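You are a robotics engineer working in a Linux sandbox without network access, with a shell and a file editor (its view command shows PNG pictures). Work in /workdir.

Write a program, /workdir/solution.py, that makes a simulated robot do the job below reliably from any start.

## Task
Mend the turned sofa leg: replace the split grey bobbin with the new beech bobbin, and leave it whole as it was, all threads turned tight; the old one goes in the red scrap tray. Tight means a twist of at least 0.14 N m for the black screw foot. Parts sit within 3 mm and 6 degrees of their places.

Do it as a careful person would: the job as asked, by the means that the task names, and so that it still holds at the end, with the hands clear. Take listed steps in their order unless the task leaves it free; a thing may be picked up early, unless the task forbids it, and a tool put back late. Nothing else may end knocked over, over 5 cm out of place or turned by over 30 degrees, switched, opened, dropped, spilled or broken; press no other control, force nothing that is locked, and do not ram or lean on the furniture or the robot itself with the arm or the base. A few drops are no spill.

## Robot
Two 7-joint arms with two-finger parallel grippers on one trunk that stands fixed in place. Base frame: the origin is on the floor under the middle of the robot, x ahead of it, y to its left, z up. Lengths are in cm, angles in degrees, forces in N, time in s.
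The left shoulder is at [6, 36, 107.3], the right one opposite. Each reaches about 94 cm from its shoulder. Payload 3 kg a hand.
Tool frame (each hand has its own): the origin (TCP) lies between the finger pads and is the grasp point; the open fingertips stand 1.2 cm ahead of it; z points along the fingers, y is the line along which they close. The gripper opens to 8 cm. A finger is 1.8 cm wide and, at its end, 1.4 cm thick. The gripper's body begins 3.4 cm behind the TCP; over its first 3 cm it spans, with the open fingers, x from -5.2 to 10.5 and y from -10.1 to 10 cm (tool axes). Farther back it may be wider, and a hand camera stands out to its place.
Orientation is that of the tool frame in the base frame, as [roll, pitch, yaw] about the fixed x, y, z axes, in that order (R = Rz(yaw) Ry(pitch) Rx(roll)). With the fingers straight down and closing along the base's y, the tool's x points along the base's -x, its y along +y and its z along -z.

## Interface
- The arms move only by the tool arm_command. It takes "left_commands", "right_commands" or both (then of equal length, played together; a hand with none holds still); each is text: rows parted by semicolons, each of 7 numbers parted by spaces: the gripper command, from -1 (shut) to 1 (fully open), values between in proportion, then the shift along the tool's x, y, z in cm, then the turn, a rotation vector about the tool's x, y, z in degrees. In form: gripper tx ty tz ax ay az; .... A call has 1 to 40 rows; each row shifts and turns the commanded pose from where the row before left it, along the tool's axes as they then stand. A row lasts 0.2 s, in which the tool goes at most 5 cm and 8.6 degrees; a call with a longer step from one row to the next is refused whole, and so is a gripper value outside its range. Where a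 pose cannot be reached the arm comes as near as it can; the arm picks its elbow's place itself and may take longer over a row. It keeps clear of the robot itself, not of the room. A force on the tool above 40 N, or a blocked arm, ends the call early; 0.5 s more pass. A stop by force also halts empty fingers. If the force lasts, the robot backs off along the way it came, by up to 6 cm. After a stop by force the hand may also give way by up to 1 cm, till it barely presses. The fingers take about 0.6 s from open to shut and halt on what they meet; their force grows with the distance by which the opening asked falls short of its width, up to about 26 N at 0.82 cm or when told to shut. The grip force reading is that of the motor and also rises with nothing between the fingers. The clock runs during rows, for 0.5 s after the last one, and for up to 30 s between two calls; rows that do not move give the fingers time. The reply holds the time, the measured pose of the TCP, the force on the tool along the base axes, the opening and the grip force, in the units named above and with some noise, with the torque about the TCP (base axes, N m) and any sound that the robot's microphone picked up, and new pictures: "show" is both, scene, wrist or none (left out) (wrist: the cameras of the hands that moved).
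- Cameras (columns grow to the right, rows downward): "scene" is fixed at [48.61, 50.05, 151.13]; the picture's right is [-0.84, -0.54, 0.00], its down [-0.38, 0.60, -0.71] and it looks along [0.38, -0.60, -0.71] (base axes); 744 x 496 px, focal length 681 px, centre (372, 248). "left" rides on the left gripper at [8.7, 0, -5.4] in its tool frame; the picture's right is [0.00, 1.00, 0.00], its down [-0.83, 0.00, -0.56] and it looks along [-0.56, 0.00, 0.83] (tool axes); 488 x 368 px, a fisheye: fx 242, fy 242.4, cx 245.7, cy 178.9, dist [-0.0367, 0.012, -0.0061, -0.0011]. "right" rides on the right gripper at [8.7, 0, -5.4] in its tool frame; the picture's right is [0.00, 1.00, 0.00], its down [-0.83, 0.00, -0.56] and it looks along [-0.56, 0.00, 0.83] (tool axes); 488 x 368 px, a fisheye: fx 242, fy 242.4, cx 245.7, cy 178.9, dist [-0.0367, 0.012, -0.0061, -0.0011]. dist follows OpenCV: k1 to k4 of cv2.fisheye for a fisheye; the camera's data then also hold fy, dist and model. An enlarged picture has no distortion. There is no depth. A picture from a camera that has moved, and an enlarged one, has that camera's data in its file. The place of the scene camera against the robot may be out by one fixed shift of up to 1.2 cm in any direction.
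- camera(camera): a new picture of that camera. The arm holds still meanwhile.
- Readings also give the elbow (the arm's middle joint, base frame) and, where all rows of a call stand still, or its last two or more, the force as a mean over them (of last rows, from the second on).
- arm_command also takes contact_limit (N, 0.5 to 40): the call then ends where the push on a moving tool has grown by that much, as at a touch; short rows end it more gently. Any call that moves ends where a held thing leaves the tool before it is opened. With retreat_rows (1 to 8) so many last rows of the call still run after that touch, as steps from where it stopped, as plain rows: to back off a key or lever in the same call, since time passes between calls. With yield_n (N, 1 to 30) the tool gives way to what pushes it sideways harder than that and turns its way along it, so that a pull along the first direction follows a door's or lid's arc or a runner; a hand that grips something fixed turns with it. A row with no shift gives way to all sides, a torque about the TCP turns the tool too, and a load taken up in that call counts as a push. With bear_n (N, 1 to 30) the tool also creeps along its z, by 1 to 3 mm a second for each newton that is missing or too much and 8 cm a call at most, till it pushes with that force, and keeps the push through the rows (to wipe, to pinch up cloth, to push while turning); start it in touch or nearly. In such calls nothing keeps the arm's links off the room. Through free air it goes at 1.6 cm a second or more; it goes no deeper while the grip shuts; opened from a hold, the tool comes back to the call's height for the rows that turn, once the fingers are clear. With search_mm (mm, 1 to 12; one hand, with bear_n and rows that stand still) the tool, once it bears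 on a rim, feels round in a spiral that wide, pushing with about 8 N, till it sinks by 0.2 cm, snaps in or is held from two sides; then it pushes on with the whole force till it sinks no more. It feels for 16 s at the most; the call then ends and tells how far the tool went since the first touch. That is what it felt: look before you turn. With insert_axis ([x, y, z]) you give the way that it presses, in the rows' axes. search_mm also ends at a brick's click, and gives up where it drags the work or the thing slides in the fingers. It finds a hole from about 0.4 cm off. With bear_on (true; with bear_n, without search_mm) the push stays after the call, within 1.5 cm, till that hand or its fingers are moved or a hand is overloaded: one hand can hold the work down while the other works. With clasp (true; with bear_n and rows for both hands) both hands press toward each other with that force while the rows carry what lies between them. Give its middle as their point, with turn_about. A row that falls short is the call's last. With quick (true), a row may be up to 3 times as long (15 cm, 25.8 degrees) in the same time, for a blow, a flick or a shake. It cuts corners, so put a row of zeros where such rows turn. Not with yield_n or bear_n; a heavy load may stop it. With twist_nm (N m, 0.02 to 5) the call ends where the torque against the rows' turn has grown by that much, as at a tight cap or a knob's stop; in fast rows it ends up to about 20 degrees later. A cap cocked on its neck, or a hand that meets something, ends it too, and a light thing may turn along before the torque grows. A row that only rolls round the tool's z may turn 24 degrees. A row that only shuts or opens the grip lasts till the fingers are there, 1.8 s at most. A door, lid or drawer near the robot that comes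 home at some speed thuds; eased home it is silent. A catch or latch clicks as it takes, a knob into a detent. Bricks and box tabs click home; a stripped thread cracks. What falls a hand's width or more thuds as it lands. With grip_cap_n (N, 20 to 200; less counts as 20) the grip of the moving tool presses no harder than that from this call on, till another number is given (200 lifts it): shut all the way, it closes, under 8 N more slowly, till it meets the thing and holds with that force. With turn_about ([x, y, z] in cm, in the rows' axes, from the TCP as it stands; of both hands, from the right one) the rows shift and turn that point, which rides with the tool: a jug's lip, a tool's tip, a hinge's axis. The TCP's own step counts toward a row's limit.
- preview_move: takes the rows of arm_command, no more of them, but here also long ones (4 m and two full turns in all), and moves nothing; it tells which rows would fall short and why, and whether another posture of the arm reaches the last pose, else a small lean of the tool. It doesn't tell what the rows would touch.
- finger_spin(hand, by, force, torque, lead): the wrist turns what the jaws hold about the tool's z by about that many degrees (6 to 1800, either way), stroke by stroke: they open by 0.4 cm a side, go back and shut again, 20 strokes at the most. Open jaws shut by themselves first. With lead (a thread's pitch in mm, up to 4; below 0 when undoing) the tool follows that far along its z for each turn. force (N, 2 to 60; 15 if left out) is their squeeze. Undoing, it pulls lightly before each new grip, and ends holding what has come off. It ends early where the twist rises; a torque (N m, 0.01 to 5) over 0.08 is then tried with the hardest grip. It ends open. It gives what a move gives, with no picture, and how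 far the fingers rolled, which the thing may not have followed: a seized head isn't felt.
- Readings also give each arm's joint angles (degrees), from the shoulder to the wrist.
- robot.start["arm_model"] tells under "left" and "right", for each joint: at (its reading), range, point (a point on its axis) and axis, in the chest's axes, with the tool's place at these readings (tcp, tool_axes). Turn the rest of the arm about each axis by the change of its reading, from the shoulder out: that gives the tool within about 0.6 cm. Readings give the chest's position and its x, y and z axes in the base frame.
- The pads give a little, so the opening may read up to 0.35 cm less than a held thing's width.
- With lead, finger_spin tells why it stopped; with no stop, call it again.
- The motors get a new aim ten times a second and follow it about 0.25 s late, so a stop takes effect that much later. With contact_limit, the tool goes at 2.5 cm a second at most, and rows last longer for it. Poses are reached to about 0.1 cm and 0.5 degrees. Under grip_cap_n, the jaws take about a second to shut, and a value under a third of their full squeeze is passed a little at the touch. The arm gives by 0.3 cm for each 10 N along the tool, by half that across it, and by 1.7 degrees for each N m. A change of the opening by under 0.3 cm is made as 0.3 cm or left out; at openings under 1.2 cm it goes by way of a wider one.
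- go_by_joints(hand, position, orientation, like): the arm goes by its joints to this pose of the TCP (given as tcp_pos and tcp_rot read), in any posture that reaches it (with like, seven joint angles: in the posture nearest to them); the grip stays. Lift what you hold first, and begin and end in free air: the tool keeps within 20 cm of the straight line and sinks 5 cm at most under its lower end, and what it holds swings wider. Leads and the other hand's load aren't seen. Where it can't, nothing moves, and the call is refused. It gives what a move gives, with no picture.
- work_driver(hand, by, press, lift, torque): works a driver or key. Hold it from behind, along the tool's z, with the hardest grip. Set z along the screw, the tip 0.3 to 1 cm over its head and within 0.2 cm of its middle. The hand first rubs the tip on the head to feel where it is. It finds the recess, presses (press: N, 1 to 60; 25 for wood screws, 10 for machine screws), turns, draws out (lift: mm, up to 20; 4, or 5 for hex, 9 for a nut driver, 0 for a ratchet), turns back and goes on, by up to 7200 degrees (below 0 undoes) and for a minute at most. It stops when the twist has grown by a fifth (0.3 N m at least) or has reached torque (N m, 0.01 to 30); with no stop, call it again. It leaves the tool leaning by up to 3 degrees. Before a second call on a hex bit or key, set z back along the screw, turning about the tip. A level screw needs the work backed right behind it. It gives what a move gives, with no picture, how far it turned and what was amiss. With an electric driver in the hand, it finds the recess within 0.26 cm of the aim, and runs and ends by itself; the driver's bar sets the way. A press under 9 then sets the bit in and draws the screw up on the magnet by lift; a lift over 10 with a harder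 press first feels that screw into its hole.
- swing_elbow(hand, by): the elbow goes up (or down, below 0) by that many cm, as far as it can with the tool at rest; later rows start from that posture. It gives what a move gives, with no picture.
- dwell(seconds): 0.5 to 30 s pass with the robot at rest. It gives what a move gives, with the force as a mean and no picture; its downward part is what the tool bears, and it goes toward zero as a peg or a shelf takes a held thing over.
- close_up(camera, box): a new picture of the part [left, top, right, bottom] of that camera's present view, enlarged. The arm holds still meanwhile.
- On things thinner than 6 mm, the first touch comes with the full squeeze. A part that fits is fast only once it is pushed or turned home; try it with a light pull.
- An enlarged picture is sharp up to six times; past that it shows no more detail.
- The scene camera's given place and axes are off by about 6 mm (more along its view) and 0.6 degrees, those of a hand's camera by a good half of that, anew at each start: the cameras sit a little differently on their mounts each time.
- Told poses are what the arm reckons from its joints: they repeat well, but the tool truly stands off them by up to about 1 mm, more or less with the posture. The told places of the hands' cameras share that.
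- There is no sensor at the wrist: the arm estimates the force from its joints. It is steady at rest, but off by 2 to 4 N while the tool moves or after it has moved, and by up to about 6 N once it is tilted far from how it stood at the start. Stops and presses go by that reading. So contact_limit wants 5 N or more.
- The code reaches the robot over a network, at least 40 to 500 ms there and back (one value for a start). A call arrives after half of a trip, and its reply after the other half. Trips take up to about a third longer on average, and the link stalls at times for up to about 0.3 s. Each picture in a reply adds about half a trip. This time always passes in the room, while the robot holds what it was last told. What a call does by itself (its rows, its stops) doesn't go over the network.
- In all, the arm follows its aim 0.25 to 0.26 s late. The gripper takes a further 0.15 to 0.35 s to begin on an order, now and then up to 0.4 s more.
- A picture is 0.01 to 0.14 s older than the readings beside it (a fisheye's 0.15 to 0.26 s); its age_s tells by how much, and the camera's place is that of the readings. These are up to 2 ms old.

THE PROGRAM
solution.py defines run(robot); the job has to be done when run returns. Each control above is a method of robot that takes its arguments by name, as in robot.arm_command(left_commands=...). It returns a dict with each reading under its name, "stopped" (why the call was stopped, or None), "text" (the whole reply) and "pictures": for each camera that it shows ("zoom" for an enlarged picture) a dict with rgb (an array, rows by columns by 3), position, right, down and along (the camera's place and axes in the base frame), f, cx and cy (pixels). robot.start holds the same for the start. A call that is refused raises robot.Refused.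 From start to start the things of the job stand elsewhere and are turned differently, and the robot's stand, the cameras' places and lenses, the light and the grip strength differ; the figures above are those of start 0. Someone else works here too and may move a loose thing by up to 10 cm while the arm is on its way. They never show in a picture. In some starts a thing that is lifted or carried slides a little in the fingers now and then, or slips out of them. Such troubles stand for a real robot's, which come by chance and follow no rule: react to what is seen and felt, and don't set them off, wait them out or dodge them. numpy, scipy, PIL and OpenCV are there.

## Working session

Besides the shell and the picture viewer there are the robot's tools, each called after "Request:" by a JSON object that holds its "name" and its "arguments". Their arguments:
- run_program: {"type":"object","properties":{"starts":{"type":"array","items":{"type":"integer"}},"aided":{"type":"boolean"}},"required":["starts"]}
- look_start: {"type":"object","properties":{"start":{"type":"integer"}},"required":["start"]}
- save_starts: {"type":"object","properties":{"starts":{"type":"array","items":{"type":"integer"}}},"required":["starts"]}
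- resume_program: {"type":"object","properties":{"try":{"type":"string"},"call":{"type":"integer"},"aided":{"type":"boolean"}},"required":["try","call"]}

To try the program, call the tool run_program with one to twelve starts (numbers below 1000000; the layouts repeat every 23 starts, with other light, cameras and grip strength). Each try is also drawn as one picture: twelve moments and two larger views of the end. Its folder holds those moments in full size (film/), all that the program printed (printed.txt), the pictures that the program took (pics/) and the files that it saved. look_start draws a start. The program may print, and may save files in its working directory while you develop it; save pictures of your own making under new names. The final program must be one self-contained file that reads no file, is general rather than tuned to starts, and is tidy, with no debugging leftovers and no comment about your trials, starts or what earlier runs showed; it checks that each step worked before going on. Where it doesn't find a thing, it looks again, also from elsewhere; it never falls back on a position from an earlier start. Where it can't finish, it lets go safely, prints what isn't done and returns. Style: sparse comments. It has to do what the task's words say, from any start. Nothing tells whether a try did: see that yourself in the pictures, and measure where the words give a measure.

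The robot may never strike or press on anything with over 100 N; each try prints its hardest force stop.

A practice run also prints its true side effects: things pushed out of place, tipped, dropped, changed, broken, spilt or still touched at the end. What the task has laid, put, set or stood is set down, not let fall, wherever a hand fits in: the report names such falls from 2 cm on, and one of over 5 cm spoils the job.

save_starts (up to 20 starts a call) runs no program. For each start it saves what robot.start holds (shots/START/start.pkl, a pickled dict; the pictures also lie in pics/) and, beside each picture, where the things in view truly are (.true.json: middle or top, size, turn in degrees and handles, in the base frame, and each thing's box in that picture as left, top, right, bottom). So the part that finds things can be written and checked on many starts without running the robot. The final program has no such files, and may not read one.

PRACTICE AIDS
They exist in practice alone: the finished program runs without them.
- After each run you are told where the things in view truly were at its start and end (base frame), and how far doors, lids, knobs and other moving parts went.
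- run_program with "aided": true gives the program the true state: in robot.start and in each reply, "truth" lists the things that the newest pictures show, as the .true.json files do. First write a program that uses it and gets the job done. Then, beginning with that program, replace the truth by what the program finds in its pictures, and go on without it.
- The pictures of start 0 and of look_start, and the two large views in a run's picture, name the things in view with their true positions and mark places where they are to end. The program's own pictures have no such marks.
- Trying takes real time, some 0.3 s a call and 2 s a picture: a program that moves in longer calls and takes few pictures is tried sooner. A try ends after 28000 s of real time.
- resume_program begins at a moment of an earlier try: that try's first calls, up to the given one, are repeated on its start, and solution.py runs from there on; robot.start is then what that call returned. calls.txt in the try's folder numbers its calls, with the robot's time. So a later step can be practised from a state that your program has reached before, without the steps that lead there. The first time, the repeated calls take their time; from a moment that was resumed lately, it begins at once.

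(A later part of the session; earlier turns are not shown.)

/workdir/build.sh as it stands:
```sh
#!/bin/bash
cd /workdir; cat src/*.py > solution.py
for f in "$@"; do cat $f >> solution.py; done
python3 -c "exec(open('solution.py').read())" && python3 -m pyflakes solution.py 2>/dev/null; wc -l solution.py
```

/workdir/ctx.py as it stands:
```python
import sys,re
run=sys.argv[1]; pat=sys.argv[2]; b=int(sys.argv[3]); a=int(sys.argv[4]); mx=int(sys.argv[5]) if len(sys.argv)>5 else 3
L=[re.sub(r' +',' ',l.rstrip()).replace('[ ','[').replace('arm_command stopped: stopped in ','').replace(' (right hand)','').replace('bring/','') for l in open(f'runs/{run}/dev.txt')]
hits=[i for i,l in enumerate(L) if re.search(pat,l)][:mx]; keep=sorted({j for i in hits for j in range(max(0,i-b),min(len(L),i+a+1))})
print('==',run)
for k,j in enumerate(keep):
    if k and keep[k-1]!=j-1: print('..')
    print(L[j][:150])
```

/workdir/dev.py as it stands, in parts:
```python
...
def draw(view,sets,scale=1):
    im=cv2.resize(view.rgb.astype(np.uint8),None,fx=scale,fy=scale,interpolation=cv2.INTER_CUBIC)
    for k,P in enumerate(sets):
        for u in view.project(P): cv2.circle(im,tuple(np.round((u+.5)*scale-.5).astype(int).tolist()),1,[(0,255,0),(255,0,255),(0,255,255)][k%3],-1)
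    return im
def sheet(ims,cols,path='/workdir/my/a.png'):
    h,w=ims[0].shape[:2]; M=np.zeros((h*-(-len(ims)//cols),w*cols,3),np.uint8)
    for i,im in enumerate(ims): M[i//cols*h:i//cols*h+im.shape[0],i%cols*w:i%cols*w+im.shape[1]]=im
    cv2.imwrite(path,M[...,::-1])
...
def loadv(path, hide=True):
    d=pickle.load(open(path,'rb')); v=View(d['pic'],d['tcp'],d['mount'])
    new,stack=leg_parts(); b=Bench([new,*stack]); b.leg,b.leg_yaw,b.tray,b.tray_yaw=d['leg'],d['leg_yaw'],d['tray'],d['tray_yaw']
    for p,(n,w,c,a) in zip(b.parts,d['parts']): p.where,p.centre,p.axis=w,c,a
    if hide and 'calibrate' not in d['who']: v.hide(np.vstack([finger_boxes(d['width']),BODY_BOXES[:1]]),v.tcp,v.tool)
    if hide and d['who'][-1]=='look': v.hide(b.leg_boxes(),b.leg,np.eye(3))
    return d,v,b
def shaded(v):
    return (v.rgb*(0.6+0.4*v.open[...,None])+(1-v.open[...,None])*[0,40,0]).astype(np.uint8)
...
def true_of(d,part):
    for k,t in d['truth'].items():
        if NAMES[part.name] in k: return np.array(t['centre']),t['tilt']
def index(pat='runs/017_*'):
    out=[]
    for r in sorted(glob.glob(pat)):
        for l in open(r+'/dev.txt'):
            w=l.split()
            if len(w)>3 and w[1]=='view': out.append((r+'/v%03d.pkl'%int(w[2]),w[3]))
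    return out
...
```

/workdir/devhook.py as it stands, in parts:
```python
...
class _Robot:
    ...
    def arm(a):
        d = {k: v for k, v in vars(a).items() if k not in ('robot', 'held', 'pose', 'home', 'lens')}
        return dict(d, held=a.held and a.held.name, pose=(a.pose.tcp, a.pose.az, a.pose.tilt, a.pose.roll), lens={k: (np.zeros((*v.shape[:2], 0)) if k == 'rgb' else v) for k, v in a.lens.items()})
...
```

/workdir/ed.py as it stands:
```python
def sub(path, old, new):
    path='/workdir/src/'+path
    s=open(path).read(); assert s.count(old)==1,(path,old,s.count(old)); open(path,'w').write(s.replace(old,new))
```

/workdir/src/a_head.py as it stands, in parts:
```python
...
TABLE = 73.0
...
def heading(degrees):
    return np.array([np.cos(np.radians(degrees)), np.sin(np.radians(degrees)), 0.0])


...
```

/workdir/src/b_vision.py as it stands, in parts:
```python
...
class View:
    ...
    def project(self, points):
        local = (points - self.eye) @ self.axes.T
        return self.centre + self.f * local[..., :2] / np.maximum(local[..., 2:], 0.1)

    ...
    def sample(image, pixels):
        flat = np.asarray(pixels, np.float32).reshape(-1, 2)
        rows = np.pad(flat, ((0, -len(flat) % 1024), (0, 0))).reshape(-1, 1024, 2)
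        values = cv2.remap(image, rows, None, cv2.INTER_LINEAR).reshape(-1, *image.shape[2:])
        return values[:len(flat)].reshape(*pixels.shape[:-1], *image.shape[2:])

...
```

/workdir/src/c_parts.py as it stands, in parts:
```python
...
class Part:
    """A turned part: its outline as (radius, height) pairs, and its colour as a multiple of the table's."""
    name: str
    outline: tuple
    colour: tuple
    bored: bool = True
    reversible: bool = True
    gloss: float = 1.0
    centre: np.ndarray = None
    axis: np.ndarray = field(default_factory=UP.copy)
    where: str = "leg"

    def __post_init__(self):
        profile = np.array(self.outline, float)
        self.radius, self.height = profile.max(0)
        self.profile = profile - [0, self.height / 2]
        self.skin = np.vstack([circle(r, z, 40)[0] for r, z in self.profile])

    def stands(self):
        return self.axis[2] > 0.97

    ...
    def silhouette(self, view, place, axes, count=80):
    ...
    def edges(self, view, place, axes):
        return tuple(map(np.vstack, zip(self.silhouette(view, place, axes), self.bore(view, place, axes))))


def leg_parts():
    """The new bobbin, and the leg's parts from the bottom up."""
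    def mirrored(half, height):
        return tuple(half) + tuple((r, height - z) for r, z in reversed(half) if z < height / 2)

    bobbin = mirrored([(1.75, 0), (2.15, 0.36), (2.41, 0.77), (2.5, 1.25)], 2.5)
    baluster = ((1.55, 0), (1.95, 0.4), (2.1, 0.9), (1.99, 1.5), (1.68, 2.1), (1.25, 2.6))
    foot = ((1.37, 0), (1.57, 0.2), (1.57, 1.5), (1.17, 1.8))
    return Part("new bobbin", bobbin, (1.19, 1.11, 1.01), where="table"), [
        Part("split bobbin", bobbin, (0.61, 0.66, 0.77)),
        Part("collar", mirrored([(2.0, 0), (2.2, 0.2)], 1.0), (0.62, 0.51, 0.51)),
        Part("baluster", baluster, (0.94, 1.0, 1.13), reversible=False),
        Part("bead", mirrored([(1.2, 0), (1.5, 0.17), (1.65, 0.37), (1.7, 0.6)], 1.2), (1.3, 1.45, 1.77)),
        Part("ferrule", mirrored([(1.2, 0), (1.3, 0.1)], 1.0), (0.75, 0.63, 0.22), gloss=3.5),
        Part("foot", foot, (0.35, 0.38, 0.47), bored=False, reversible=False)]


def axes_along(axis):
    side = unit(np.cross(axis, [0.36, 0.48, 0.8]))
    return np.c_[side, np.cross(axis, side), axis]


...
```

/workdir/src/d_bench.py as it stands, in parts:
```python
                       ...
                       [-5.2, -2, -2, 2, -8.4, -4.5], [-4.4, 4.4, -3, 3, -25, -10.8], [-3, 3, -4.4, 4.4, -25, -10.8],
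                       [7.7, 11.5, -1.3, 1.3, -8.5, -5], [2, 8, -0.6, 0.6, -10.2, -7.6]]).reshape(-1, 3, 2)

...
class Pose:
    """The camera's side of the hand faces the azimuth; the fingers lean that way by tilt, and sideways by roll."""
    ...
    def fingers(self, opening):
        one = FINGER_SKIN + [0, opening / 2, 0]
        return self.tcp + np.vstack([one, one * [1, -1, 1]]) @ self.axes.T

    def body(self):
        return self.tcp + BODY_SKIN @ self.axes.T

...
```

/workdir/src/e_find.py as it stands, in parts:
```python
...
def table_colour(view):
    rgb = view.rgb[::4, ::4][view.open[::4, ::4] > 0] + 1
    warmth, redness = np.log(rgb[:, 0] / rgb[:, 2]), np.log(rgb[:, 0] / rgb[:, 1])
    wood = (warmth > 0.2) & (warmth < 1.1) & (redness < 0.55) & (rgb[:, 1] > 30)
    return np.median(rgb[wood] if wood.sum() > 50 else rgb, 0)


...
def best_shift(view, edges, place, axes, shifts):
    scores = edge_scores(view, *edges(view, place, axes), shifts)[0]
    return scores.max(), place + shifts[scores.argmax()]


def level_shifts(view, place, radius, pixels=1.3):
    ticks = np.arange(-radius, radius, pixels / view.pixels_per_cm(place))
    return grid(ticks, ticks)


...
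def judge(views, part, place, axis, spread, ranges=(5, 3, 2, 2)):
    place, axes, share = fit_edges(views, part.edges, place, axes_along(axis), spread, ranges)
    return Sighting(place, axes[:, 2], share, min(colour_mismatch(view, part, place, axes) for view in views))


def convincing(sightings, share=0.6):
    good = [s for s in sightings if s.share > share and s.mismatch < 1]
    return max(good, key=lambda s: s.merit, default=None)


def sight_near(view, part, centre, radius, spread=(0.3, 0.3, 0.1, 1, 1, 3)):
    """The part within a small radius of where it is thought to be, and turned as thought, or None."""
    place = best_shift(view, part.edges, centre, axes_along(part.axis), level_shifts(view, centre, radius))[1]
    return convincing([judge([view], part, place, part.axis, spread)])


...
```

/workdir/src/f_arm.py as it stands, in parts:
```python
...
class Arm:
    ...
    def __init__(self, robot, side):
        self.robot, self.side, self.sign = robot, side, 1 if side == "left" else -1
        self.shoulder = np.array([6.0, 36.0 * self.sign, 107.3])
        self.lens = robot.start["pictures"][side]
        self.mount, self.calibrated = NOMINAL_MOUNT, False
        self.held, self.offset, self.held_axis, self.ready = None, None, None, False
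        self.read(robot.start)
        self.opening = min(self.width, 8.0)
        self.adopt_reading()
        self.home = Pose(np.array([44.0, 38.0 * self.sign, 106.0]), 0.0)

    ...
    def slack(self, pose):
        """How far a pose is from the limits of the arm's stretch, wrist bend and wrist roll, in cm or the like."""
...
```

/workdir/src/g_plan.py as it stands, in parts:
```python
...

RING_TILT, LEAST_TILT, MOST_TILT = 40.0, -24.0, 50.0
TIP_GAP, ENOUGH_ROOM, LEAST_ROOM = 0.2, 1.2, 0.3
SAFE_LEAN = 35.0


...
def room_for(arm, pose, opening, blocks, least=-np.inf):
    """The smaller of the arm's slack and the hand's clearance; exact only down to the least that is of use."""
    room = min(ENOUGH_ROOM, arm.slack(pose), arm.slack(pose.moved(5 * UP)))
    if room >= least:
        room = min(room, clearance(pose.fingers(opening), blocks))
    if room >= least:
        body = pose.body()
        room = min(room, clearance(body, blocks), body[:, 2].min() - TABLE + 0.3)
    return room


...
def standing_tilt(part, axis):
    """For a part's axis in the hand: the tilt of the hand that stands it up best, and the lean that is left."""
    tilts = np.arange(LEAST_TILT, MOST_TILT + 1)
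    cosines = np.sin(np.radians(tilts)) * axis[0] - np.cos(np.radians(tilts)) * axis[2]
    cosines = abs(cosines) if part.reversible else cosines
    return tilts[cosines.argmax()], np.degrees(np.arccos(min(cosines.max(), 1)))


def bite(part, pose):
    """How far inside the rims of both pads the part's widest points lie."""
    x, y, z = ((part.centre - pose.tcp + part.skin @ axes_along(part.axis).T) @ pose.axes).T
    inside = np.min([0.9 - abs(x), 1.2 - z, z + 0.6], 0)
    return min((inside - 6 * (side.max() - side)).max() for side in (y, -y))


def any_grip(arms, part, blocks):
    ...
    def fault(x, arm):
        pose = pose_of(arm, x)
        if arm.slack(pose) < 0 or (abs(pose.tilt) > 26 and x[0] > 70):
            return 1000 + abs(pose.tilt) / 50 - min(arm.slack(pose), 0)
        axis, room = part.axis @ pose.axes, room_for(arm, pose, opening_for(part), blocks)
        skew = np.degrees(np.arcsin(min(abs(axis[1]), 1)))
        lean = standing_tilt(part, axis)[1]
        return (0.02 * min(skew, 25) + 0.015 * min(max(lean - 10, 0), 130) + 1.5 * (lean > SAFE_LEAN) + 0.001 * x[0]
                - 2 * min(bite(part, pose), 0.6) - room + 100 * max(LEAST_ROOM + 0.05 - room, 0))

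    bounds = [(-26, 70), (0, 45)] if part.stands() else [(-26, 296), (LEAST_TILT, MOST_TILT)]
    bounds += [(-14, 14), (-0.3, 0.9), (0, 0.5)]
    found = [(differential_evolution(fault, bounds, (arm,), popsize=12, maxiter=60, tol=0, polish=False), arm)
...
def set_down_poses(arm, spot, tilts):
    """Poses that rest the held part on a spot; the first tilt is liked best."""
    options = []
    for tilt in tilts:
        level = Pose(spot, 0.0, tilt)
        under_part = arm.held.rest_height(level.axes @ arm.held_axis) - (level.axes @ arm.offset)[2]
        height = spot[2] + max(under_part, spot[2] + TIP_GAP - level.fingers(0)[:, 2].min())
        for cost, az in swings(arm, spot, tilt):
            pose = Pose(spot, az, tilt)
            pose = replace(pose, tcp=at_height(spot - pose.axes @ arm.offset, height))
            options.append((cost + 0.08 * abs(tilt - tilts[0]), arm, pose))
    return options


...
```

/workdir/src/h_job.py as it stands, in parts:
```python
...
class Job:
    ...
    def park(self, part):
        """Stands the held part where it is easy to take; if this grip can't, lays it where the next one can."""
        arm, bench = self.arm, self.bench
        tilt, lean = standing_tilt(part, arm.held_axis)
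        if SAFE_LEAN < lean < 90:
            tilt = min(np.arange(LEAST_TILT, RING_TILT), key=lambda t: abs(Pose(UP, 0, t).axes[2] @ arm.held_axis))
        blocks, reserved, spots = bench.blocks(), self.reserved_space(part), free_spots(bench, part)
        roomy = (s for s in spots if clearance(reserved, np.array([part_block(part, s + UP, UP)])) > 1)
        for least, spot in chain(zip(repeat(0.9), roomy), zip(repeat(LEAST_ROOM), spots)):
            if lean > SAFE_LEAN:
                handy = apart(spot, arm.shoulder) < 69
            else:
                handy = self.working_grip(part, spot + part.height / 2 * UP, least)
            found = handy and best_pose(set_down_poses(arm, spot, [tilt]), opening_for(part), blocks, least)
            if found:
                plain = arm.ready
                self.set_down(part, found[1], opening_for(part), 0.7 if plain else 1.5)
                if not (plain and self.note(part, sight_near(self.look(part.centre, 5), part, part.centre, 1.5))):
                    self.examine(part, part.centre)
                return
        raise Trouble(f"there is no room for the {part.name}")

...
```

```bash
cd /workdir; cat devhook.py sc1.py sc2.py sc3.py lg.py dev.py
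```

```text
# ---- development hooks
import pickle as _pk, time as _tm, traceback as _tb, base64 as _b64
np.set_printoptions(precision=2, suppress=True, linewidth=200)
_S = dict(n=0, truth={}, clock=0.0, job=None, step=0, armcall=0, cap=2500, base=0)
_RESUME = None
_NAMES = {'new bobbin': 'new beech', 'split bobbin': 'split', 'collar': 'collar', 'baluster': 'baluster', 'bead': 'bead', 'ferrule': 'ferrule', 'foot': 'foot'}
_LOG = open('dev.txt', 'w'); _JL = open('joints.txt', 'w')
def _p(*a): print('%6.1f' % _S['clock'], *a, file=_LOG, flush=True)
def _true(part):
    for k, t in _S['truth'].items():
        if _NAMES[part.name] in k: return np.array(t['centre']), t.get('tilt')
class _Cap(Exception): pass
class _Robot:
    def __init__(s, r): s._r = r; s.start = dict(r.start); s.Refused = r.Refused; s.calls = 0
    def __getattr__(s, name):
        def call(**k):
            if _S['clock'] > _S['cap']: raise _Cap()
            r = getattr(s._r, name)(**k); s.calls += 1
            _S['clock'] = r.get('clock', _S['clock'])
            if name == 'close_up':
                _S['truth'] = {t['name']: t for t in r.get('truth', [])}; _S['pic'] = r['pictures']['zoom']
            else: _S['armcall'] = s.calls
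            a = _S['job'].arm; sd = a.side
            if name != 'close_up': print(s.calls, '%.1f' % _S['clock'], name[:5], sd[0], np.array(r[sd + '_tcp_pos']), 'err', np.array(r[sd + '_tcp_pos']) - a.pose.tcp, 'az%.0f t%.0f' % (a.pose.az, a.pose.tilt), np.round(r[sd + '_joint angles']).astype(int), np.round(r[sd + '_elbow']).astype(int), np.round(r[sd + '_wrist_force']).astype(int), r[sd + '_grip_width'], file=_JL, flush=True)
            if r.get('stopped'): _p('   call', s.calls, name, 'stopped:', r['stopped'][16:75], r.get(_S['job'].arm.side + '_tcp_pos'))
            for l in r['text'].split('\n'):
                if 'sound' in l or 'heard' in l or 'first touch' in l: _p('   call', s.calls, l[:100])
            return r
        return call
_look = Arm.look
def _look2(self, centre, radius, hide_hand=True):
    v = _look(self, centre, radius, hide_hand); _S['n'] += 1; j = _S['job']
    who = [f.name for f in _tb.extract_stack() if hasattr(Job, f.name) and f.name not in ('bring', 'advance')]
    _pk.dump(dict(pic=_S['pic'], tcp=self.tcp, mount=self.mount, width=self.width, truth=_S['truth'], who=who, centre=centre, radius=radius, side=self.side, tag=_S.get('tag'),
                  held=self.held and (self.held.name, self.offset, self.held_axis), leg=j.bench.leg, leg_yaw=0, tray=j.bench.tray, tray_yaw=j.bench.tray_yaw,
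                  parts=[(p.name, p.where, p.centre, p.axis) for p in j.bench.parts]), open('v%03d.pkl' % _S['n'], 'wb'))
    _p('  view', _S['n'], '/'.join(who), 'call', j.robot.calls)
    return v
Arm.look = _look2
def _wrap_sight(name):
    f = globals()[name]
    def g(view, part, *a, **k):
        t0 = _tm.process_time(); s = f(view, part, *a, **k); t = _true(part)
        _p('   ', name, part.name, 'None' if s is None else '%s ax%s share %.2f mis %.2f' % (s.centre, s.axis, s.share, s.mismatch),
           '' if t is None else ('err %s' % (s.centre - t[0]) if s else 'true %s' % t[0]), '' if t is None else 'tilt %s' % t[1], '%.1fs' % (_tm.process_time() - t0))
        return s
    globals()[name] = g
for _n in [n for n in list(globals()) if n.startswith('sight_')]: _wrap_sight(_n)
def _wrap_fn(name):
    f = globals()[name]
    def g(*a, **k):
        r = f(*a, **k)
        _p('   ', name, (r[0][0], round(r[1], 2)) if name == 'camera_mount' else r and (r[0].side, 'bite %.2f' % bite(a[1], r[1]), 'room %.2f' % room_for(*r, opening_for(a[1]), a[2]), 'lean', standing_tilt(a[1], a[1].axis @ r[1].axes)) if name == 'any_grip' else r); return r
    globals()[name] = g
for _n in ('find_plate', 'find_tray', 'camera_mount', 'any_grip'): _wrap_fn(_n)
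def _wrap_job(name):
    f = getattr(Job, name)
    def g(self, *a, **k):
        _p(name, *[getattr(x, 'name', None) or ('%s az%.0f t%.0f r%.0f' % (x.tcp, x.az, x.tilt, x.roll) if isinstance(x, Pose) else '') for x in a], self.arm.side, 'call', self.robot.calls)
        try: r = f(self, *a, **k)
        except Trouble as e: _p('TROUBLE in', name, e); raise
        if name in ('comes_free', 'set_down', 'grasp'): _p('   ->', r, 'w', self.arm.width, self.arm.tcp)
        return r
    setattr(Job, name, g)
for _n in ('survey', 'search', 'unscrew', 'lift_off', 'pick_up', 'scrap', 'screw_on', 'thread', 'park', 'tighten', 'finish', 'grasp', 'set_down', 'comes_free'): _wrap_job(_n)
def _dump(j):
    def arm(a):
        d = {k: v for k, v in vars(a).items() if k not in ('robot', 'held', 'pose', 'home', 'lens')}
        return dict(d, held=a.held and a.held.name, pose=(a.pose.tcp, a.pose.az, a.pose.tilt, a.pose.roll), lens={k: (np.zeros((*v.shape[:2], 0)) if k == 'rgb' else v) for k, v in a.lens.items()})
    return dict(step=_S['step'], call=_S['base'] + _S['armcall'], side=j.arm.side, strokes=j.strokes, arms={a.side: arm(a) for a in (j.right, j.left)},
                bench=(j.bench.leg, j.bench.tray, j.bench.tray_yaw), parts=[(p.where, p.centre, p.axis) for p in j.bench.parts])
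_advance = Job.advance
def _advance2(self, part, goal):
    _pk.dump(_dump(self), open('state%04d.pkl' % (_S['base'] + _S['armcall']), 'wb')); _p('STATE', _S['base'] + _S['armcall'], part.name, part.where, goal)
    return _advance(self, part, goal)
Job.advance = _advance2
_init = Job.__init__
def _init2(self, robot):
    _S['job'] = self; d = _RESUME and _pk.loads(_b64.b64decode(_RESUME))
    if d: robot.start['pictures'] = {s: a['lens'] for s, a in d['arms'].items()}
    _init(self, robot)
    if d:
        _S['base'] = d['call']; _S['first'] = d['step']; _S['clock'] = robot.start['clock']; _S['cap'] += _S['clock']
        self.bench.leg, self.bench.tray, self.bench.tray_yaw = d['bench']; self.strokes = d['strokes']; self.arm = getattr(self, d['side'])
        for p, s in zip(self.bench.parts, d['parts']): p.where, p.centre, p.axis = s
        for s, a in d['arms'].items():
            arm = getattr(self, s); vars(arm).update(a); arm.pose = Pose(*a['pose']); arm.held = next((p for p in self.bench.parts if p.name == a['held']), None)
Job.__init__ = _init2
_steps = Job.steps
def _steps2(self):
    def wrap(k, f):
        def g(): _S['step'] = k; f()
        return g
    return [(n, wrap(k, f)) for k, (n, f) in enumerate(_steps(self))][_S.get('first', 0):]
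Job.steps = _steps2
_run = run
def run(robot):
    try: _run(_Robot(robot))
    except _Cap: print('CAPPED')
    print('clock', _S['clock'])
def _scenario(job, seed):
    rng = np.random.default_rng(seed); b = job.bench
    P = {p.name: p for p in b.parts}
    for name in ('baluster', 'foot', 'ferrule', 'collar', 'bead'):
        part = P[name]; _S['tag'] = None
        try:
            while part.where != 'hand': job.advance(part, 'leg')
            arm = job.arm
            spot = [s for s in free_spots(b, part) if apart(s, arm.shoulder) < 71][0]
            tilt = 50 if part is job.foot else -22
            job.go_to(Pose(at_height(spot, rng.uniform(78, 82)), arm.outward(spot) + arm.sign * (55 if tilt > 0 else rng.uniform(0, 60)), tilt))
            arm.release(7.0); arm.go(arm.pose, rest=10)
            _S['tag'] = (name, 'far'); job.look_down(spot, 102, 15)
            t = _true(part); _p('DROPPED', name, spot, t)
            if t is None or t[0][2] < 72: continue
            c = t[0]; part.centre = c; part.axis = heading(0); part.where = 'table'
            _S['tag'] = (name, 'top'); job.look_down(c, 94, 6)
            for a in (0, 90, 180, 270):
                _S['tag'] = (name, a); job.look_from([c + 20 * (0.66 * heading(a + 20) + 0.75 * UP)], c, 6)
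        except Trouble as e: _p('SC TROUBLE', e)
def run(robot):
    _scenario(Job(_Robot(robot)), 1)
SEED, NAMES_ = 2, ('baluster', 'foot') * 3
def _scenario(job, seed):
    rng = np.random.default_rng(seed); b = job.bench
    P = {p.name: p for p in b.parts}
    def fetch(part):
        for _ in range(14):
            try:
                if part.where == 'hand' and job.arm.ready: return True
                job.advance(part, 'leg')
            except Trouble as e: _p('SC TROUBLE', e)
    for name in NAMES_:
        part = P[name]
        if not fetch(part): _p('SC FAILED', name); continue
        arm = job.arm
        spots = [s for s in free_spots(b, part) if apart(s, arm.shoulder) < 71][:40]; spot = spots[rng.integers(len(spots))]
        tilt = 50 if part is job.foot else -22
        job.go_to(Pose(at_height(spot, rng.uniform(78, 83)), arm.outward(spot) + arm.sign * (55 if tilt > 0 else rng.uniform(0, 200)), tilt))
        arm.release(7.0); arm.go(arm.pose, rest=5)
        _p('DROPPED', name, spot)
        if fetch(part):
            job.go_to(replace(job.arm.pose), rest=1); job.arm.look(job.arm.tcp, 4); _p('SC RECOVERED', name, _true(part)); job.park(part)
        else: _p('SC FAILED', name)
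def run(robot):
    _S['cap'] = 4000; _scenario(Job(_Robot(robot)), SEED)
def run(robot):
    job = Job(_Robot(robot)); arm = job.arm; b = job.bench
    arm.opening = 4.0
    for tilt, sw, z in ((-36, 0, 77.2), (-44, 0, 78.5), (66, 62, 77.6), (78, 62, 78.6)):
        spot = np.array([58.0, -13.0, z]) if tilt < 0 else np.array([66.0, -12.0, z])
        pose = Pose(spot, arm.outward(spot) - sw * (1 if tilt < 0 else -1) * 1.0, tilt) if tilt < 0 else Pose(spot, arm.outward(spot) - 0, tilt)
        if tilt > 0:
            pose = max((Pose(spot, arm.outward(spot) + s, tilt) for s in (-60, -50, -40)), key=arm.slack)
        print(tilt, 'slack', arm.slack(pose), 'clear', clearance(pose.hand(4), b.blocks()))
        if arm.slack(pose) < 0: continue
        job.go_to(pose, rest=1)
        arm.lower(74.6, stride=0.2, limit=6)
        p = replace(arm.pose, tcp=arm.tcp)
        print('  stop', arm.tcp, 'tilt', p.tilt, 'model body low', p.body()[:, 2].min(), 'fingers', p.fingers(4)[:, 2].min(), arm.joints)
        arm.go(pose.moved(3 * UP))
import sys,re
run=sys.argv[1]; pat=sys.argv[2]
for l in open(f'runs/{run}/dev.txt'):
    if re.search(pat,l):
        l=re.sub(r' +',' ',l.rstrip()).replace('[ ','[').replace('np.float64','').replace('arm_command stopped: ','').replace('(right hand)','R').replace('(left hand)','L')
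        l=re.sub(r'(\.\d\d)\d+',r'\1',l); print(l[:int(sys.argv[3]) if len(sys.argv)>3 else 140])
import pickle,glob,json,time
exec(''.join(open(f).read() for f in sorted(glob.glob('/workdir/src/[a-h]_*.py'))))
def draw(view,sets,scale=1):
    im=cv2.resize(view.rgb.astype(np.uint8),None,fx=scale,fy=scale,interpolation=cv2.INTER_CUBIC)
    for k,P in enumerate(sets):
        for u in view.project(P): cv2.circle(im,tuple(np.round((u+.5)*scale-.5).astype(int).tolist()),1,[(0,255,0),(255,0,255),(0,255,255)][k%3],-1)
    return im
def sheet(ims,cols,path='/workdir/my/a.png'):
    h,w=ims[0].shape[:2]; M=np.zeros((h*-(-len(ims)//cols),w*cols,3),np.uint8)
    for i,im in enumerate(ims): M[i//cols*h:i//cols*h+im.shape[0],i%cols*w:i%cols*w+im.shape[1]]=im
    cv2.imwrite(path,M[...,::-1])
np.set_printoptions(precision=2,suppress=True,linewidth=170)
def loadv(path, hide=True):
    d=pickle.load(open(path,'rb')); v=View(d['pic'],d['tcp'],d['mount'])
    new,stack=leg_parts(); b=Bench([new,*stack]); b.leg,b.leg_yaw,b.tray,b.tray_yaw=d['leg'],d['leg_yaw'],d['tray'],d['tray_yaw']
    for p,(n,w,c,a) in zip(b.parts,d['parts']): p.where,p.centre,p.axis=w,c,a
    if hide and 'calibrate' not in d['who']: v.hide(np.vstack([finger_boxes(d['width']),BODY_BOXES[:1]]),v.tcp,v.tool)
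    if hide and d['who'][-1]=='look': v.hide(b.leg_boxes(),b.leg,np.eye(3))
    return d,v,b
def shaded(v):
    return (v.rgb*(0.6+0.4*v.open[...,None])+(1-v.open[...,None])*[0,40,0]).astype(np.uint8)
NAMES = {'new bobbin': 'new beech', 'split bobbin': 'split', 'collar': 'collar', 'baluster': 'baluster', 'bead': 'bead', 'ferrule': 'ferrule', 'foot': 'foot'}
def true_of(d,part):
    for k,t in d['truth'].items():
        if NAMES[part.name] in k: return np.array(t['centre']),t['tilt']
def index(pat='runs/017_*'):
    out=[]
    for r in sorted(glob.glob(pat)):
        for l in open(r+'/dev.txt'):
            w=l.split()
            if len(w)>3 and w[1]=='view': out.append((r+'/v%03d.pkl'%int(w[2]),w[3]))
    return out
def crop(v,c,sets,h=100,scale=2):
    im=draw(v,sets,scale); u=(v.project(c)*scale).astype(int)
    return np.pad(im,((h,h),(h,h),(0,0)))[max(u[1],0):max(u[1],0)+2*h,max(u[0],0):max(u[0],0)+2*h]
```

```bash
cd /workdir; ./build.sh
```

```text
1366 solution.py
```

Request:
{"name": "run_program", "arguments": {"starts": [101,113,103]}}

```text
start 101: the program ran to its end; ended at 575 s after 259 calls; force stops 0; side effects: none; picture: runs/025_start101/film.png
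truly, at the start (base frame, cm): new beech bobbin middle [81.5, 11.6, 74.2], turned 159.0 degrees; dark leg collar middle [76.5, 1.5, 77.8], turned -90.0 degrees; grey leg baluster middle [76.5, 1.5, 79.6], turned -90.0 degrees; white leg bead middle [76.5, 1.5, 81.5], turned -90.0 degrees; brass leg ferrule middle [76.5, 1.5, 82.6], turned -90.0 degrees; black screw foot middle [76.5, 1.5, 84.1], turned -90.0 degrees; split grey bobbin middle [76.5, 1.5, 76.0], turned -90.0 degrees; scrap tray top [75.2, -12.1, 73.4], turned -106.0 degrees; green velvet swatch middle [64.0, 28.8, 74.4], turned -90.0 degrees; teal corduroy swatch middle [62.0, 36.4, 74.4], turned -90.0 degrees; brass post cap middle [60.0, 42.8, 73.6], turned -90.0 degrees; ribbed card rest middle [72.0, 32.6, 73.6], turned -90.0 degrees; red canvas swatch middle [78.0, 28.8, 74.4], turned -90.0 degrees; brass post cap middle [60.0, 47.6, 73.6], turned -90.0 degrees; red scrap tray middle [75.2, -12.1, 74.4], turned -106.0 degrees; blue twill swatch middle [78.2, 36.4, 74.4], turned -90.0 degrees
truly, at the end (base frame, cm): new beech bobbin middle [76.6, 1.5, 76.0], turned 67.0 degrees; dark leg collar middle [76.5, 1.5, 77.8], turned -82.0 degrees; grey leg baluster middle [76.5, 1.5, 79.6], turned -90.0 degrees; white leg bead middle [76.5, 1.5, 81.5], turned -90.0 degrees; brass leg ferrule middle [76.5, 1.5, 82.6], turned -89.0 degrees; black screw foot middle [76.5, 1.5, 84.1], turned 73.0 degrees; split grey bobbin middle [75.4, -12.2, 74.6], turned -87.0 degrees; scrap tray top [75.2, -12.1, 73.4], turned -106.0 degrees; teal corduroy swatch middle [62.0, 36.4, 74.4], turned -90.0 degrees; brass post cap middle [60.0, 42.8, 73.6], turned -90.0 degrees; brass post cap middle [60.0, 47.6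, 73.6], turned -90.0 degrees; green velvet swatch middle [64.0, 28.8, 74.4], turned -90.0 degrees; pink linen swatch middle [63.3, 54.0, 74.4], turned -90.0 degrees; ribbed card rest middle [72.0, 32.6, 73.6], turned -90.0 degrees; sample book back board middle [74.2, 45.2, 76.0], turned -90.0 degrees
The leg is mended.

start 113: the program ran to its end; ended at 561 s after 270 calls; force stops 0; side effects: none; picture: runs/025_start113/film.png
truly, at the start (base frame, cm): new beech bobbin middle [84.7, -7.5, 74.2], turned 54.0 degrees; dark leg collar middle [76.5, -8.5, 77.8], turned -90.0 degrees; grey leg baluster middle [76.5, -8.5, 79.6], turned -90.0 degrees; white leg bead middle [76.5, -8.5, 81.5], turned -90.0 degrees; brass leg ferrule middle [76.5, -8.5, 82.6], turned -90.0 degrees; black screw foot middle [76.5, -8.5, 84.1], turned -90.0 degrees; split grey bobbin middle [76.5, -8.5, 76.0], turned -90.0 degrees; scrap tray top [80.3, -20.7, 73.4], turned -66.0 degrees; green velvet swatch middle [64.0, 18.8, 74.4], turned -90.0 degrees; teal corduroy swatch middle [62.0, 26.4, 74.4], turned -90.0 degrees; ribbed card rest middle [72.0, 22.6, 73.6], turned -90.0 degrees; brass post cap middle [60.0, 32.8, 73.6], turned -90.0 degrees; red canvas swatch middle [78.0, 18.8, 74.4], turned -90.0 degrees; red scrap tray middle [80.3, -20.7, 74.4], turned -66.0 degrees; brass post cap middle [60.0, 37.6, 73.6], turned -90.0 degrees; blue twill swatch middle [78.2, 26.4, 74.4], turned -90.0 degrees
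truly, at the end (base frame, cm): new beech bobbin middle [76.5, -8.5, 76.0], turned 90.0 degrees; dark leg collar middle [76.5, -8.5, 77.8], turned -96.0 degrees; grey leg baluster middle [76.5, -8.5, 79.6], turned -88.0 degrees; white leg bead middle [76.5, -8.5, 81.5], turned -89.0 degrees; brass leg ferrule middle [76.5, -8.4, 82.6], turned -89.0 degrees; black screw foot middle [76.5, -8.5, 84.1], turned 63.0 degrees; split grey bobbin middle [80.8, -21.5, 74.6], turned -136.0 degrees; scrap tray top [80.3, -20.7, 73.4], turned -66.0 degrees; brass post cap middle [60.0, 37.6, 73.6], turned -90.0 degrees; brass post cap middle [60.0, 32.8, 73.6], turned -90.0 degrees; pink linen swatch middle [63.3, 44.0, 74.4], turned -90.0 degrees; teal corduroy swatch middle [62.0, 26.4, 74.4], turned -90.0 degrees; green velvet swatch middle [64.0, 18.8, 74.4], turned -90.0 degrees; ribbed card rest middle [72.0, 47.8, 73.6], turned -90.0 degrees; sample book back board middle [74.2, 35.2, 76.0], turned -90.0 degrees; sample book clamp bar middle [75.0, 44.0, 74.6], turned -90.0 degrees
The leg is mended.

start 103: the program ran to its end; ended at 478 s after 249 calls; force stops 0; side effects: none; picture: runs/025_start103/film.png
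truly, at the start (base frame, cm): new beech bobbin middle [68.3, 19.4, 74.2], turned 52.0 degrees; dark leg collar middle [76.5, 1.5, 77.8], turned -90.0 degrees; grey leg baluster middle [76.5, 1.5, 79.6], turned -90.0 degrees; white leg bead middle [76.5, 1.5, 81.5], turned -90.0 degrees; brass leg ferrule middle [76.5, 1.5, 82.6], turned -90.0 degrees; black screw foot middle [76.5, 1.5, 84.1], turned -90.0 degrees; split grey bobbin middle [76.5, 1.5, 76.0], turned -90.0 degrees; scrap tray top [73.2, -12.4, 73.4], turned -79.0 degrees; green velvet swatch middle [64.0, 28.8, 74.4], turned -90.0 degrees; teal corduroy swatch middle [62.0, 36.4, 74.4], turned -90.0 degrees; red scrap tray middle [73.2, -12.4, 74.4], turned -79.0 degrees; brass post cap middle [60.0, 42.8, 73.6], turned -90.0 degrees; ribbed card rest middle [72.0, 32.6, 73.6], turned -90.0 degrees; brass post cap middle [60.0, 47.6, 73.6], turned -90.0 degrees
truly, at the end (base frame, cm): new beech bobbin middle [76.5, 1.5, 76.0], turned 38.0 degrees; dark leg collar middle [76.5, 1.5, 77.8], turned -83.0 degrees; grey leg baluster middle [76.5, 1.4, 79.6], turned -86.0 degrees; white leg bead middle [76.5, 1.5, 81.5], turned -90.0 degrees; brass leg ferrule middle [76.5, 1.5, 82.6], turned -89.0 degrees; black screw foot middle [76.5, 1.5, 84.1], turned 75.0 degrees; split grey bobbin middle [73.4, -12.3, 74.6], turned -151.0 degrees; scrap tray top [73.2, -12.4, 73.4], turned -79.0 degrees; teal corduroy swatch middle [62.0, 36.4, 74.4], turned -90.0 degrees; brass post cap middle [60.0, 42.8, 73.6], turned -90.0 degrees; brass post cap middle [60.0, 47.6, 73.6], turned -90.0 degrees; green velvet swatch middle [64.0, 28.8, 74.4], turned -90.0 degrees; pink linen swatch middle [63.3, 54.0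, 74.4], turned -90.0 degrees; ribbed card rest middle [72.0, 32.6, 73.6], turned -90.0 degrees; sample book back board middle [74.2, 45.2, 76.0], turned -90.0 degrees
The leg is mended.
```

View /workdir/runs/025_start113/film.png

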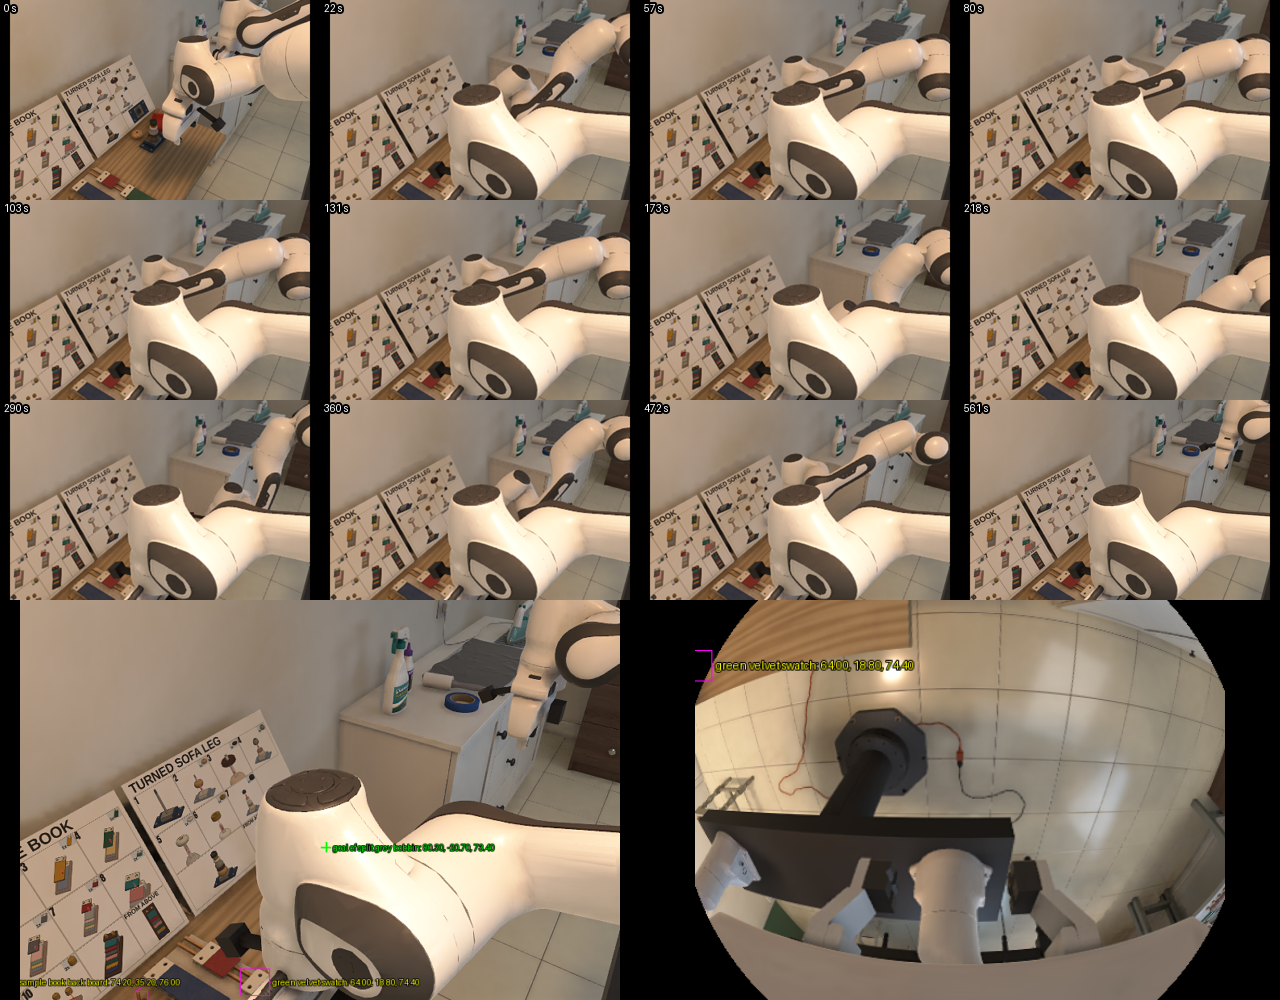

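```bash
cd /workdir; python3 ctx.py 023_start16 'view 88 ' 8 8 1; cat > t20.py <<'E'
from dev import *
ims=[]
for n in (86,87,88,89):
    d,v,b=loadv('runs/023_start16/v%03d.pkl'%n); f=b.parts[-1]
    print(n,d['who'],f.centre,f.axis,true_of(d,f),v.rgb.shape)
    v.rgb=shaded(v).astype(np.float32)
    im=draw(v,[f.edges(v,f.centre,axes_along(f.axis))[0]]); ims.append(cv2.resize(im,(400,400)))
sheet(ims,4)
E
python3 t20.py
```

```text
== 023_start16
1337.3 -> None w 4.44 [68.32 -12.93 79.16]
1347.0 view 86 park/examine/look_down/look call 381
1347.0 sight_closely foot [68.98 -13.33 74.51] ax[1. -0.08 -0.01] share 1.00 mis 0.32 err [-0.02 0.07 -0.09] tilt 90 3.1s
1352.2 view 87 park/examine/look call 383
1352.2 sight_closely foot [68.98 -13.34 74.56] ax[1. -0.08 -0.01] share 0.98 mis 0.35 err [-0.02 0.06 -0.04] tilt 90 4.8s
1352.2 STATE 538 foot table leg
1352.2 pick_up foot right call 383
1352.2 any_grip ('right', 'bite 0.63', 'room 1.20', 'lean', (np.float64(50.0), np.float64(25.408797391191776)))
1374.6 view 88 pick_up/look call 386
1374.6 sight_near foot None true [69. -13.4 74.6] tilt 90 0.4s
1374.6 STATE 541 foot lost leg
1374.6 search foot right call 386
1378.2 view 89 search/is_on_rod call 388
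1378.2 sight_near foot None true [69. -13.4 74.6] tilt 90 0.0s
1380.7 view 90 search/look_down/look call 390
1380.7 sight_anywhere foot [68.97 -13.4 74.23] ax[1. -0.08 0.01] share 0.95 mis 0.24 err [-0.03 0. -0.37] tilt 90 2.3s
1385.2 view 91 search/examine/look_down/look call 392
86 ['park', 'examine', 'look_down', 'look'] [ 69.5  -13.    74.77] [ 0.96 -0.07 -0.27] (array([ 69. , -13.4,  74.6]), 90) (488, 488, 3)
87 ['park', 'examine', 'look'] [ 69.5  -13.    74.77] [ 0.96 -0.07 -0.27] (array([ 69. , -13.4,  74.6]), 90) (488, 488, 3)
88 ['pick_up', 'look'] [ 68.98 -13.34  74.58] [ 1.   -0.08 -0.01] (array([ 69. , -13.4,  74.6]), 90) (488, 488, 3)
89 ['search', 'is_on_rod'] [ 68.98 -13.34  74.58] [ 1.   -0.08 -0.01] (array([ 69. , -13.4,  74.6]), 90) (488, 488, 3)
```

View /workdir/my/a.png

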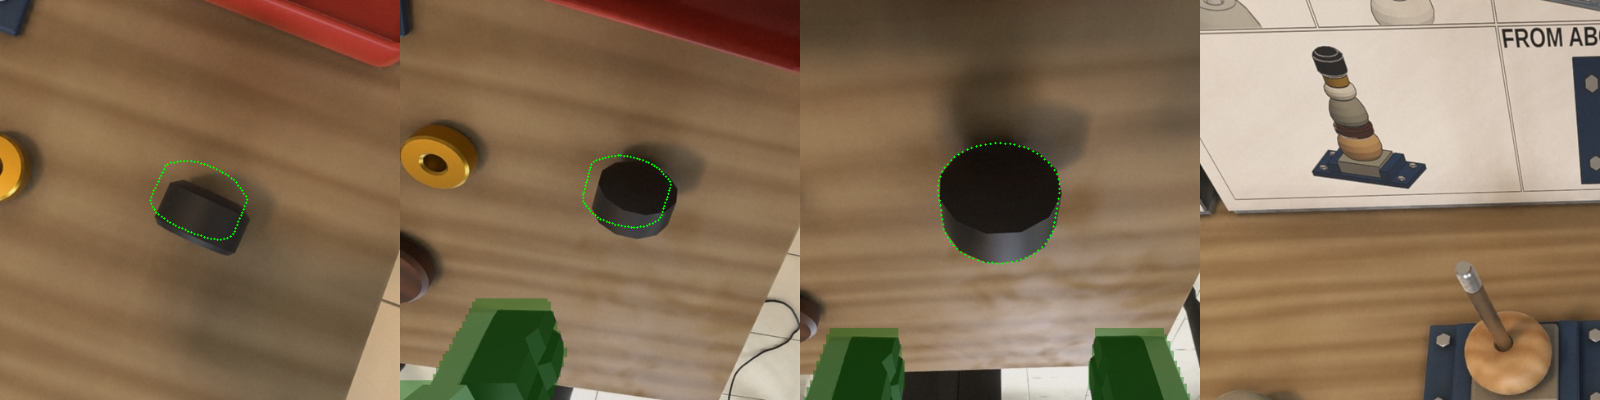

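```bash
cd /workdir; cat > t20.py <<'E'
from dev import *
d,v,b=loadv('runs/023_start16/v088.pkl'); f=b.parts[-1]
place=best_shift(v,f.edges,f.centre,axes_along(f.axis),level_shifts(v,f.centre,2))[1]
print(judge([v],f,place,f.axis,(0.3,0.3,0.1,1,1,3)), table_colour(v))
rim=f.silhouette(v,place,axes_along(f.axis),24)[0]
px=v.project(np.vstack([place+k*(rim-place) for k in (.6,.72,.84)])); m=np.median(v.sample(v.rgb,px),0); print(m,(m+1)/table_colour(v))
import collections
mis=collections.defaultdict(list)
for r in glob.glob('runs/02[0-3]*')+glob.glob('runs/01[789]*'):
    try: L=open(r+'/dev.txt').readlines()
    except: continue
    for l in L:
        if 'share' in l and ' mis ' in l:
            w=l.split(); mis[w[2]].append(float(w[w.index('mis')+1]))
for k,m in mis.items(): print(k,len(m),np.percentile(m,[50,90,99,100]))
E
python3 t20.py
```

```text
Sighting(centre=array([ 68.94, -13.36,  74.54]), axis=array([ 1.  , -0.08, -0.01]), share=0.8375, mismatch=1.0377416071158594) [131. 105.  77.]
[25.61 21.13 17.18] [0.2  0.21 0.24]
foot 92 [0.28 0.59 0.73 0.92]
new 83 [0.2  0.43 0.55 0.61]
ferrule 90 [0.77 1.03 1.17 1.2 ]
bead 60 [0.47 0.92 0.95 0.96]
baluster 100 [0.36 0.61 0.68 0.73]
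collar 66 [0.36 0.53 0.61 0.62]
split 16 [0.42 0.51 0.58 0.59]
```

```bash
cd /workdir; cat > /tmp/e.py <<'E'
import sys; sys.path.insert(0,'/workdir')
from ed import sub
sub('c_parts.py','''    """A turned part: its outline as (radius, height) pairs, and its colour as a multiple of the table's."""''',
'''    """A turned part: its outline as (radius, height) pairs, its colour as a multiple of the table's,
    and the lean from which it falls back onto its base."""''')
sub('c_parts.py','''    gloss: float = 1.0
''','''    gloss: float = 1.0
    safe_lean: float = 35.0
''')
sub('c_parts.py','(0.94, 1.0, 1.13), reversible=False)','(0.94, 1.0, 1.13), reversible=False, safe_lean=72)')
sub('c_parts.py','bored=False, reversible=False)]','bored=False, reversible=False, gloss=1.5)]')
sub('d_bench.py','''                       [7.7, 11.5, -1.3, 1.3, -8.5, -5], [2, 8, -0.6, 0.6, -10.2, -7.6]]).reshape(-1, 3, 2)''',
'''                       [7.7, 9.6, -1.3, 1.3, -8.5, -5], [9.6, 11.3, -1.3, 1.3, -8.5, -6.3],
                       [2, 8, -0.6, 0.6, -10.2, -7.6]]).reshape(-1, 3, 2)''')
sub('e_find.py','''def convincing(sightings, share=0.6):
    good = [s for s in sightings if s.share > share and s.mismatch < 1]''','''def convincing(sightings, share=0.6, mismatch=1.0):
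    good = [s for s in sightings if s.share > share and s.mismatch < mismatch]''')
sub('e_find.py','convincing([judge([view], part, place, part.axis, spread)])','convincing([judge([view], part, place, part.axis, spread)], mismatch=1.4)')
sub('g_plan.py','''RING_TILT, LEAST_TILT, MOST_TILT = 40.0, -24.0, 50.0
TIP_GAP, ENOUGH_ROOM, LEAST_ROOM = 0.2, 1.2, 0.3
SAFE_LEAN = 35.0
''','''RING_TILT, LEAST_TILT, MOST_TILT, UTMOST_TILT = 40.0, -24.0, 50.0, 76.0
TIP_GAP, ENOUGH_ROOM, LEAST_ROOM = 0.2, 1.2, 0.3
''')
sub('g_plan.py','body[:, 2].min() - TABLE + 0.3)','body[:, 2].min() - TABLE)')
sub('g_plan.py','''    tilts = np.arange(LEAST_TILT, MOST_TILT + 1)
    cosines = np.sin(np.radians(tilts)) * axis[0] - np.cos(np.radians(tilts)) * axis[2]
    cosines = abs(cosines) if part.reversible else cosines
    return tilts[cosines.argmax()], np.degrees(np.arccos(min(cosines.max(), 1)))
''','''    tilts = np.arange(LEAST_TILT, UTMOST_TILT + 1)
    cosines = np.sin(np.radians(tilts)) * axis[0] - np.cos(np.radians(tilts)) * axis[2]
    leans = np.degrees(np.arccos(np.clip(abs(cosines) if part.reversible else cosines, -1, 1)))
    best = np.argmin(leans + 2 * np.maximum(tilts - MOST_TILT, 0) + 100 * (leans > part.safe_lean))
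    return tilts[best], leans[best]
''')
sub('g_plan.py','''        if arm.slack(pose) < 0 or (abs(pose.tilt) > 26 and x[0] > 70):''','''        if arm.slack(pose) < 0 or (abs(pose.tilt) > 26 and abs(heading(x[0])[0]) < 0.35):''')
sub('g_plan.py','''        lean = standing_tilt(part, axis)[1]
        return (0.02 * min(skew, 25) + 0.015 * min(max(lean - 10, 0), 130) + 1.5 * (lean > SAFE_LEAN) + 0.001 * x[0]
                - 2 * min(bite(part, pose), 0.6) - room + 100 * max(LEAST_ROOM + 0.05 - room, 0))

    bounds = [(-26, 70), (0, 45)] if part.stands() else [(-26, 296), (LEAST_TILT, MOST_TILT)]
    bounds += [(-14, 14), (-0.3, 0.9), (0, 0.5)]''','''        tilt, lean = standing_tilt(part, axis)
        left = max(lean - 10, 0) + 2 * max(tilt - MOST_TILT, 0) + 150 * (lean > part.safe_lean)
        return (0.02 * min(skew, 25) + 0.015 * left + 0.001 * x[0]
                - 2 * min(bite(part, pose), 0.6) - room + 100 * max(LEAST_ROOM + 0.05 - room, 0))

    bounds = [(-26, 70), (0, 45)] if part.stands() else [(-26, 296), (-40, MOST_TILT)]
    bounds += [(-14, 14), (-0.3, 0.9), (0, 0.6)]''')
sub('g_plan.py','''        height = spot[2] + max(under_part, spot[2] + TIP_GAP - level.fingers(0)[:, 2].min())
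''','''        height = spot[2] + max(under_part, spot[2] + TIP_GAP - level.fingers(0)[:, 2].min(),
                               spot[2] + LEAST_ROOM + 0.05 - level.body()[:, 2].min())
''')
sub('h_job.py','if SAFE_LEAN < lean < 90:','if part.safe_lean < lean < 90:')
sub('h_job.py','            if lean > SAFE_LEAN:','            if lean > part.safe_lean:')
sub('f_arm.py','Pose(np.array([44.0, 38.0 * self.sign, 106.0]), 0.0)','Pose(np.array([37.0, 38.0 * self.sign, 104.0]), 0.0)')
E
python3 /tmp/e.py; cat t14.py | head -40
```

```text
from dev import *
import sys
class R: start=pickle.load(open('shots/0/start.pkl','rb'))
ly=float(sys.argv[1])
for x in (85.7,84,82.4):
    out=[]
    for dy in (-18,-14,-10,-6,-3,0,3,6,10,14,20):
        j=Job(R); b=j.bench; b.leg=np.r_[76.5,ly,0]; b.stack_up(j.stack)
        for p in j.stack: p.where='hand'
        j.new.centre=np.r_[x,ly+dy,74.25]; blocks=b.blocks([j.new])
        if best_pose(working_grips([j.right,j.left],j.new,j.new.centre),6.3,blocks): out.append('%3d work     '%dy); continue
        arms=[a for a in (j.right,j.left) if apart(a.shoulder,j.new.centre)<89.5]
        f=any_grip(arms,j.new,blocks)
        out.append('%3d %s'%(dy,'%s%.2f/%.2f'%(f[0].side[0],room_for(*f,6.3,blocks),bite(j.new,f[1])) if f else '--------- '))
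    print(x,'|'.join(out),flush=True)
```

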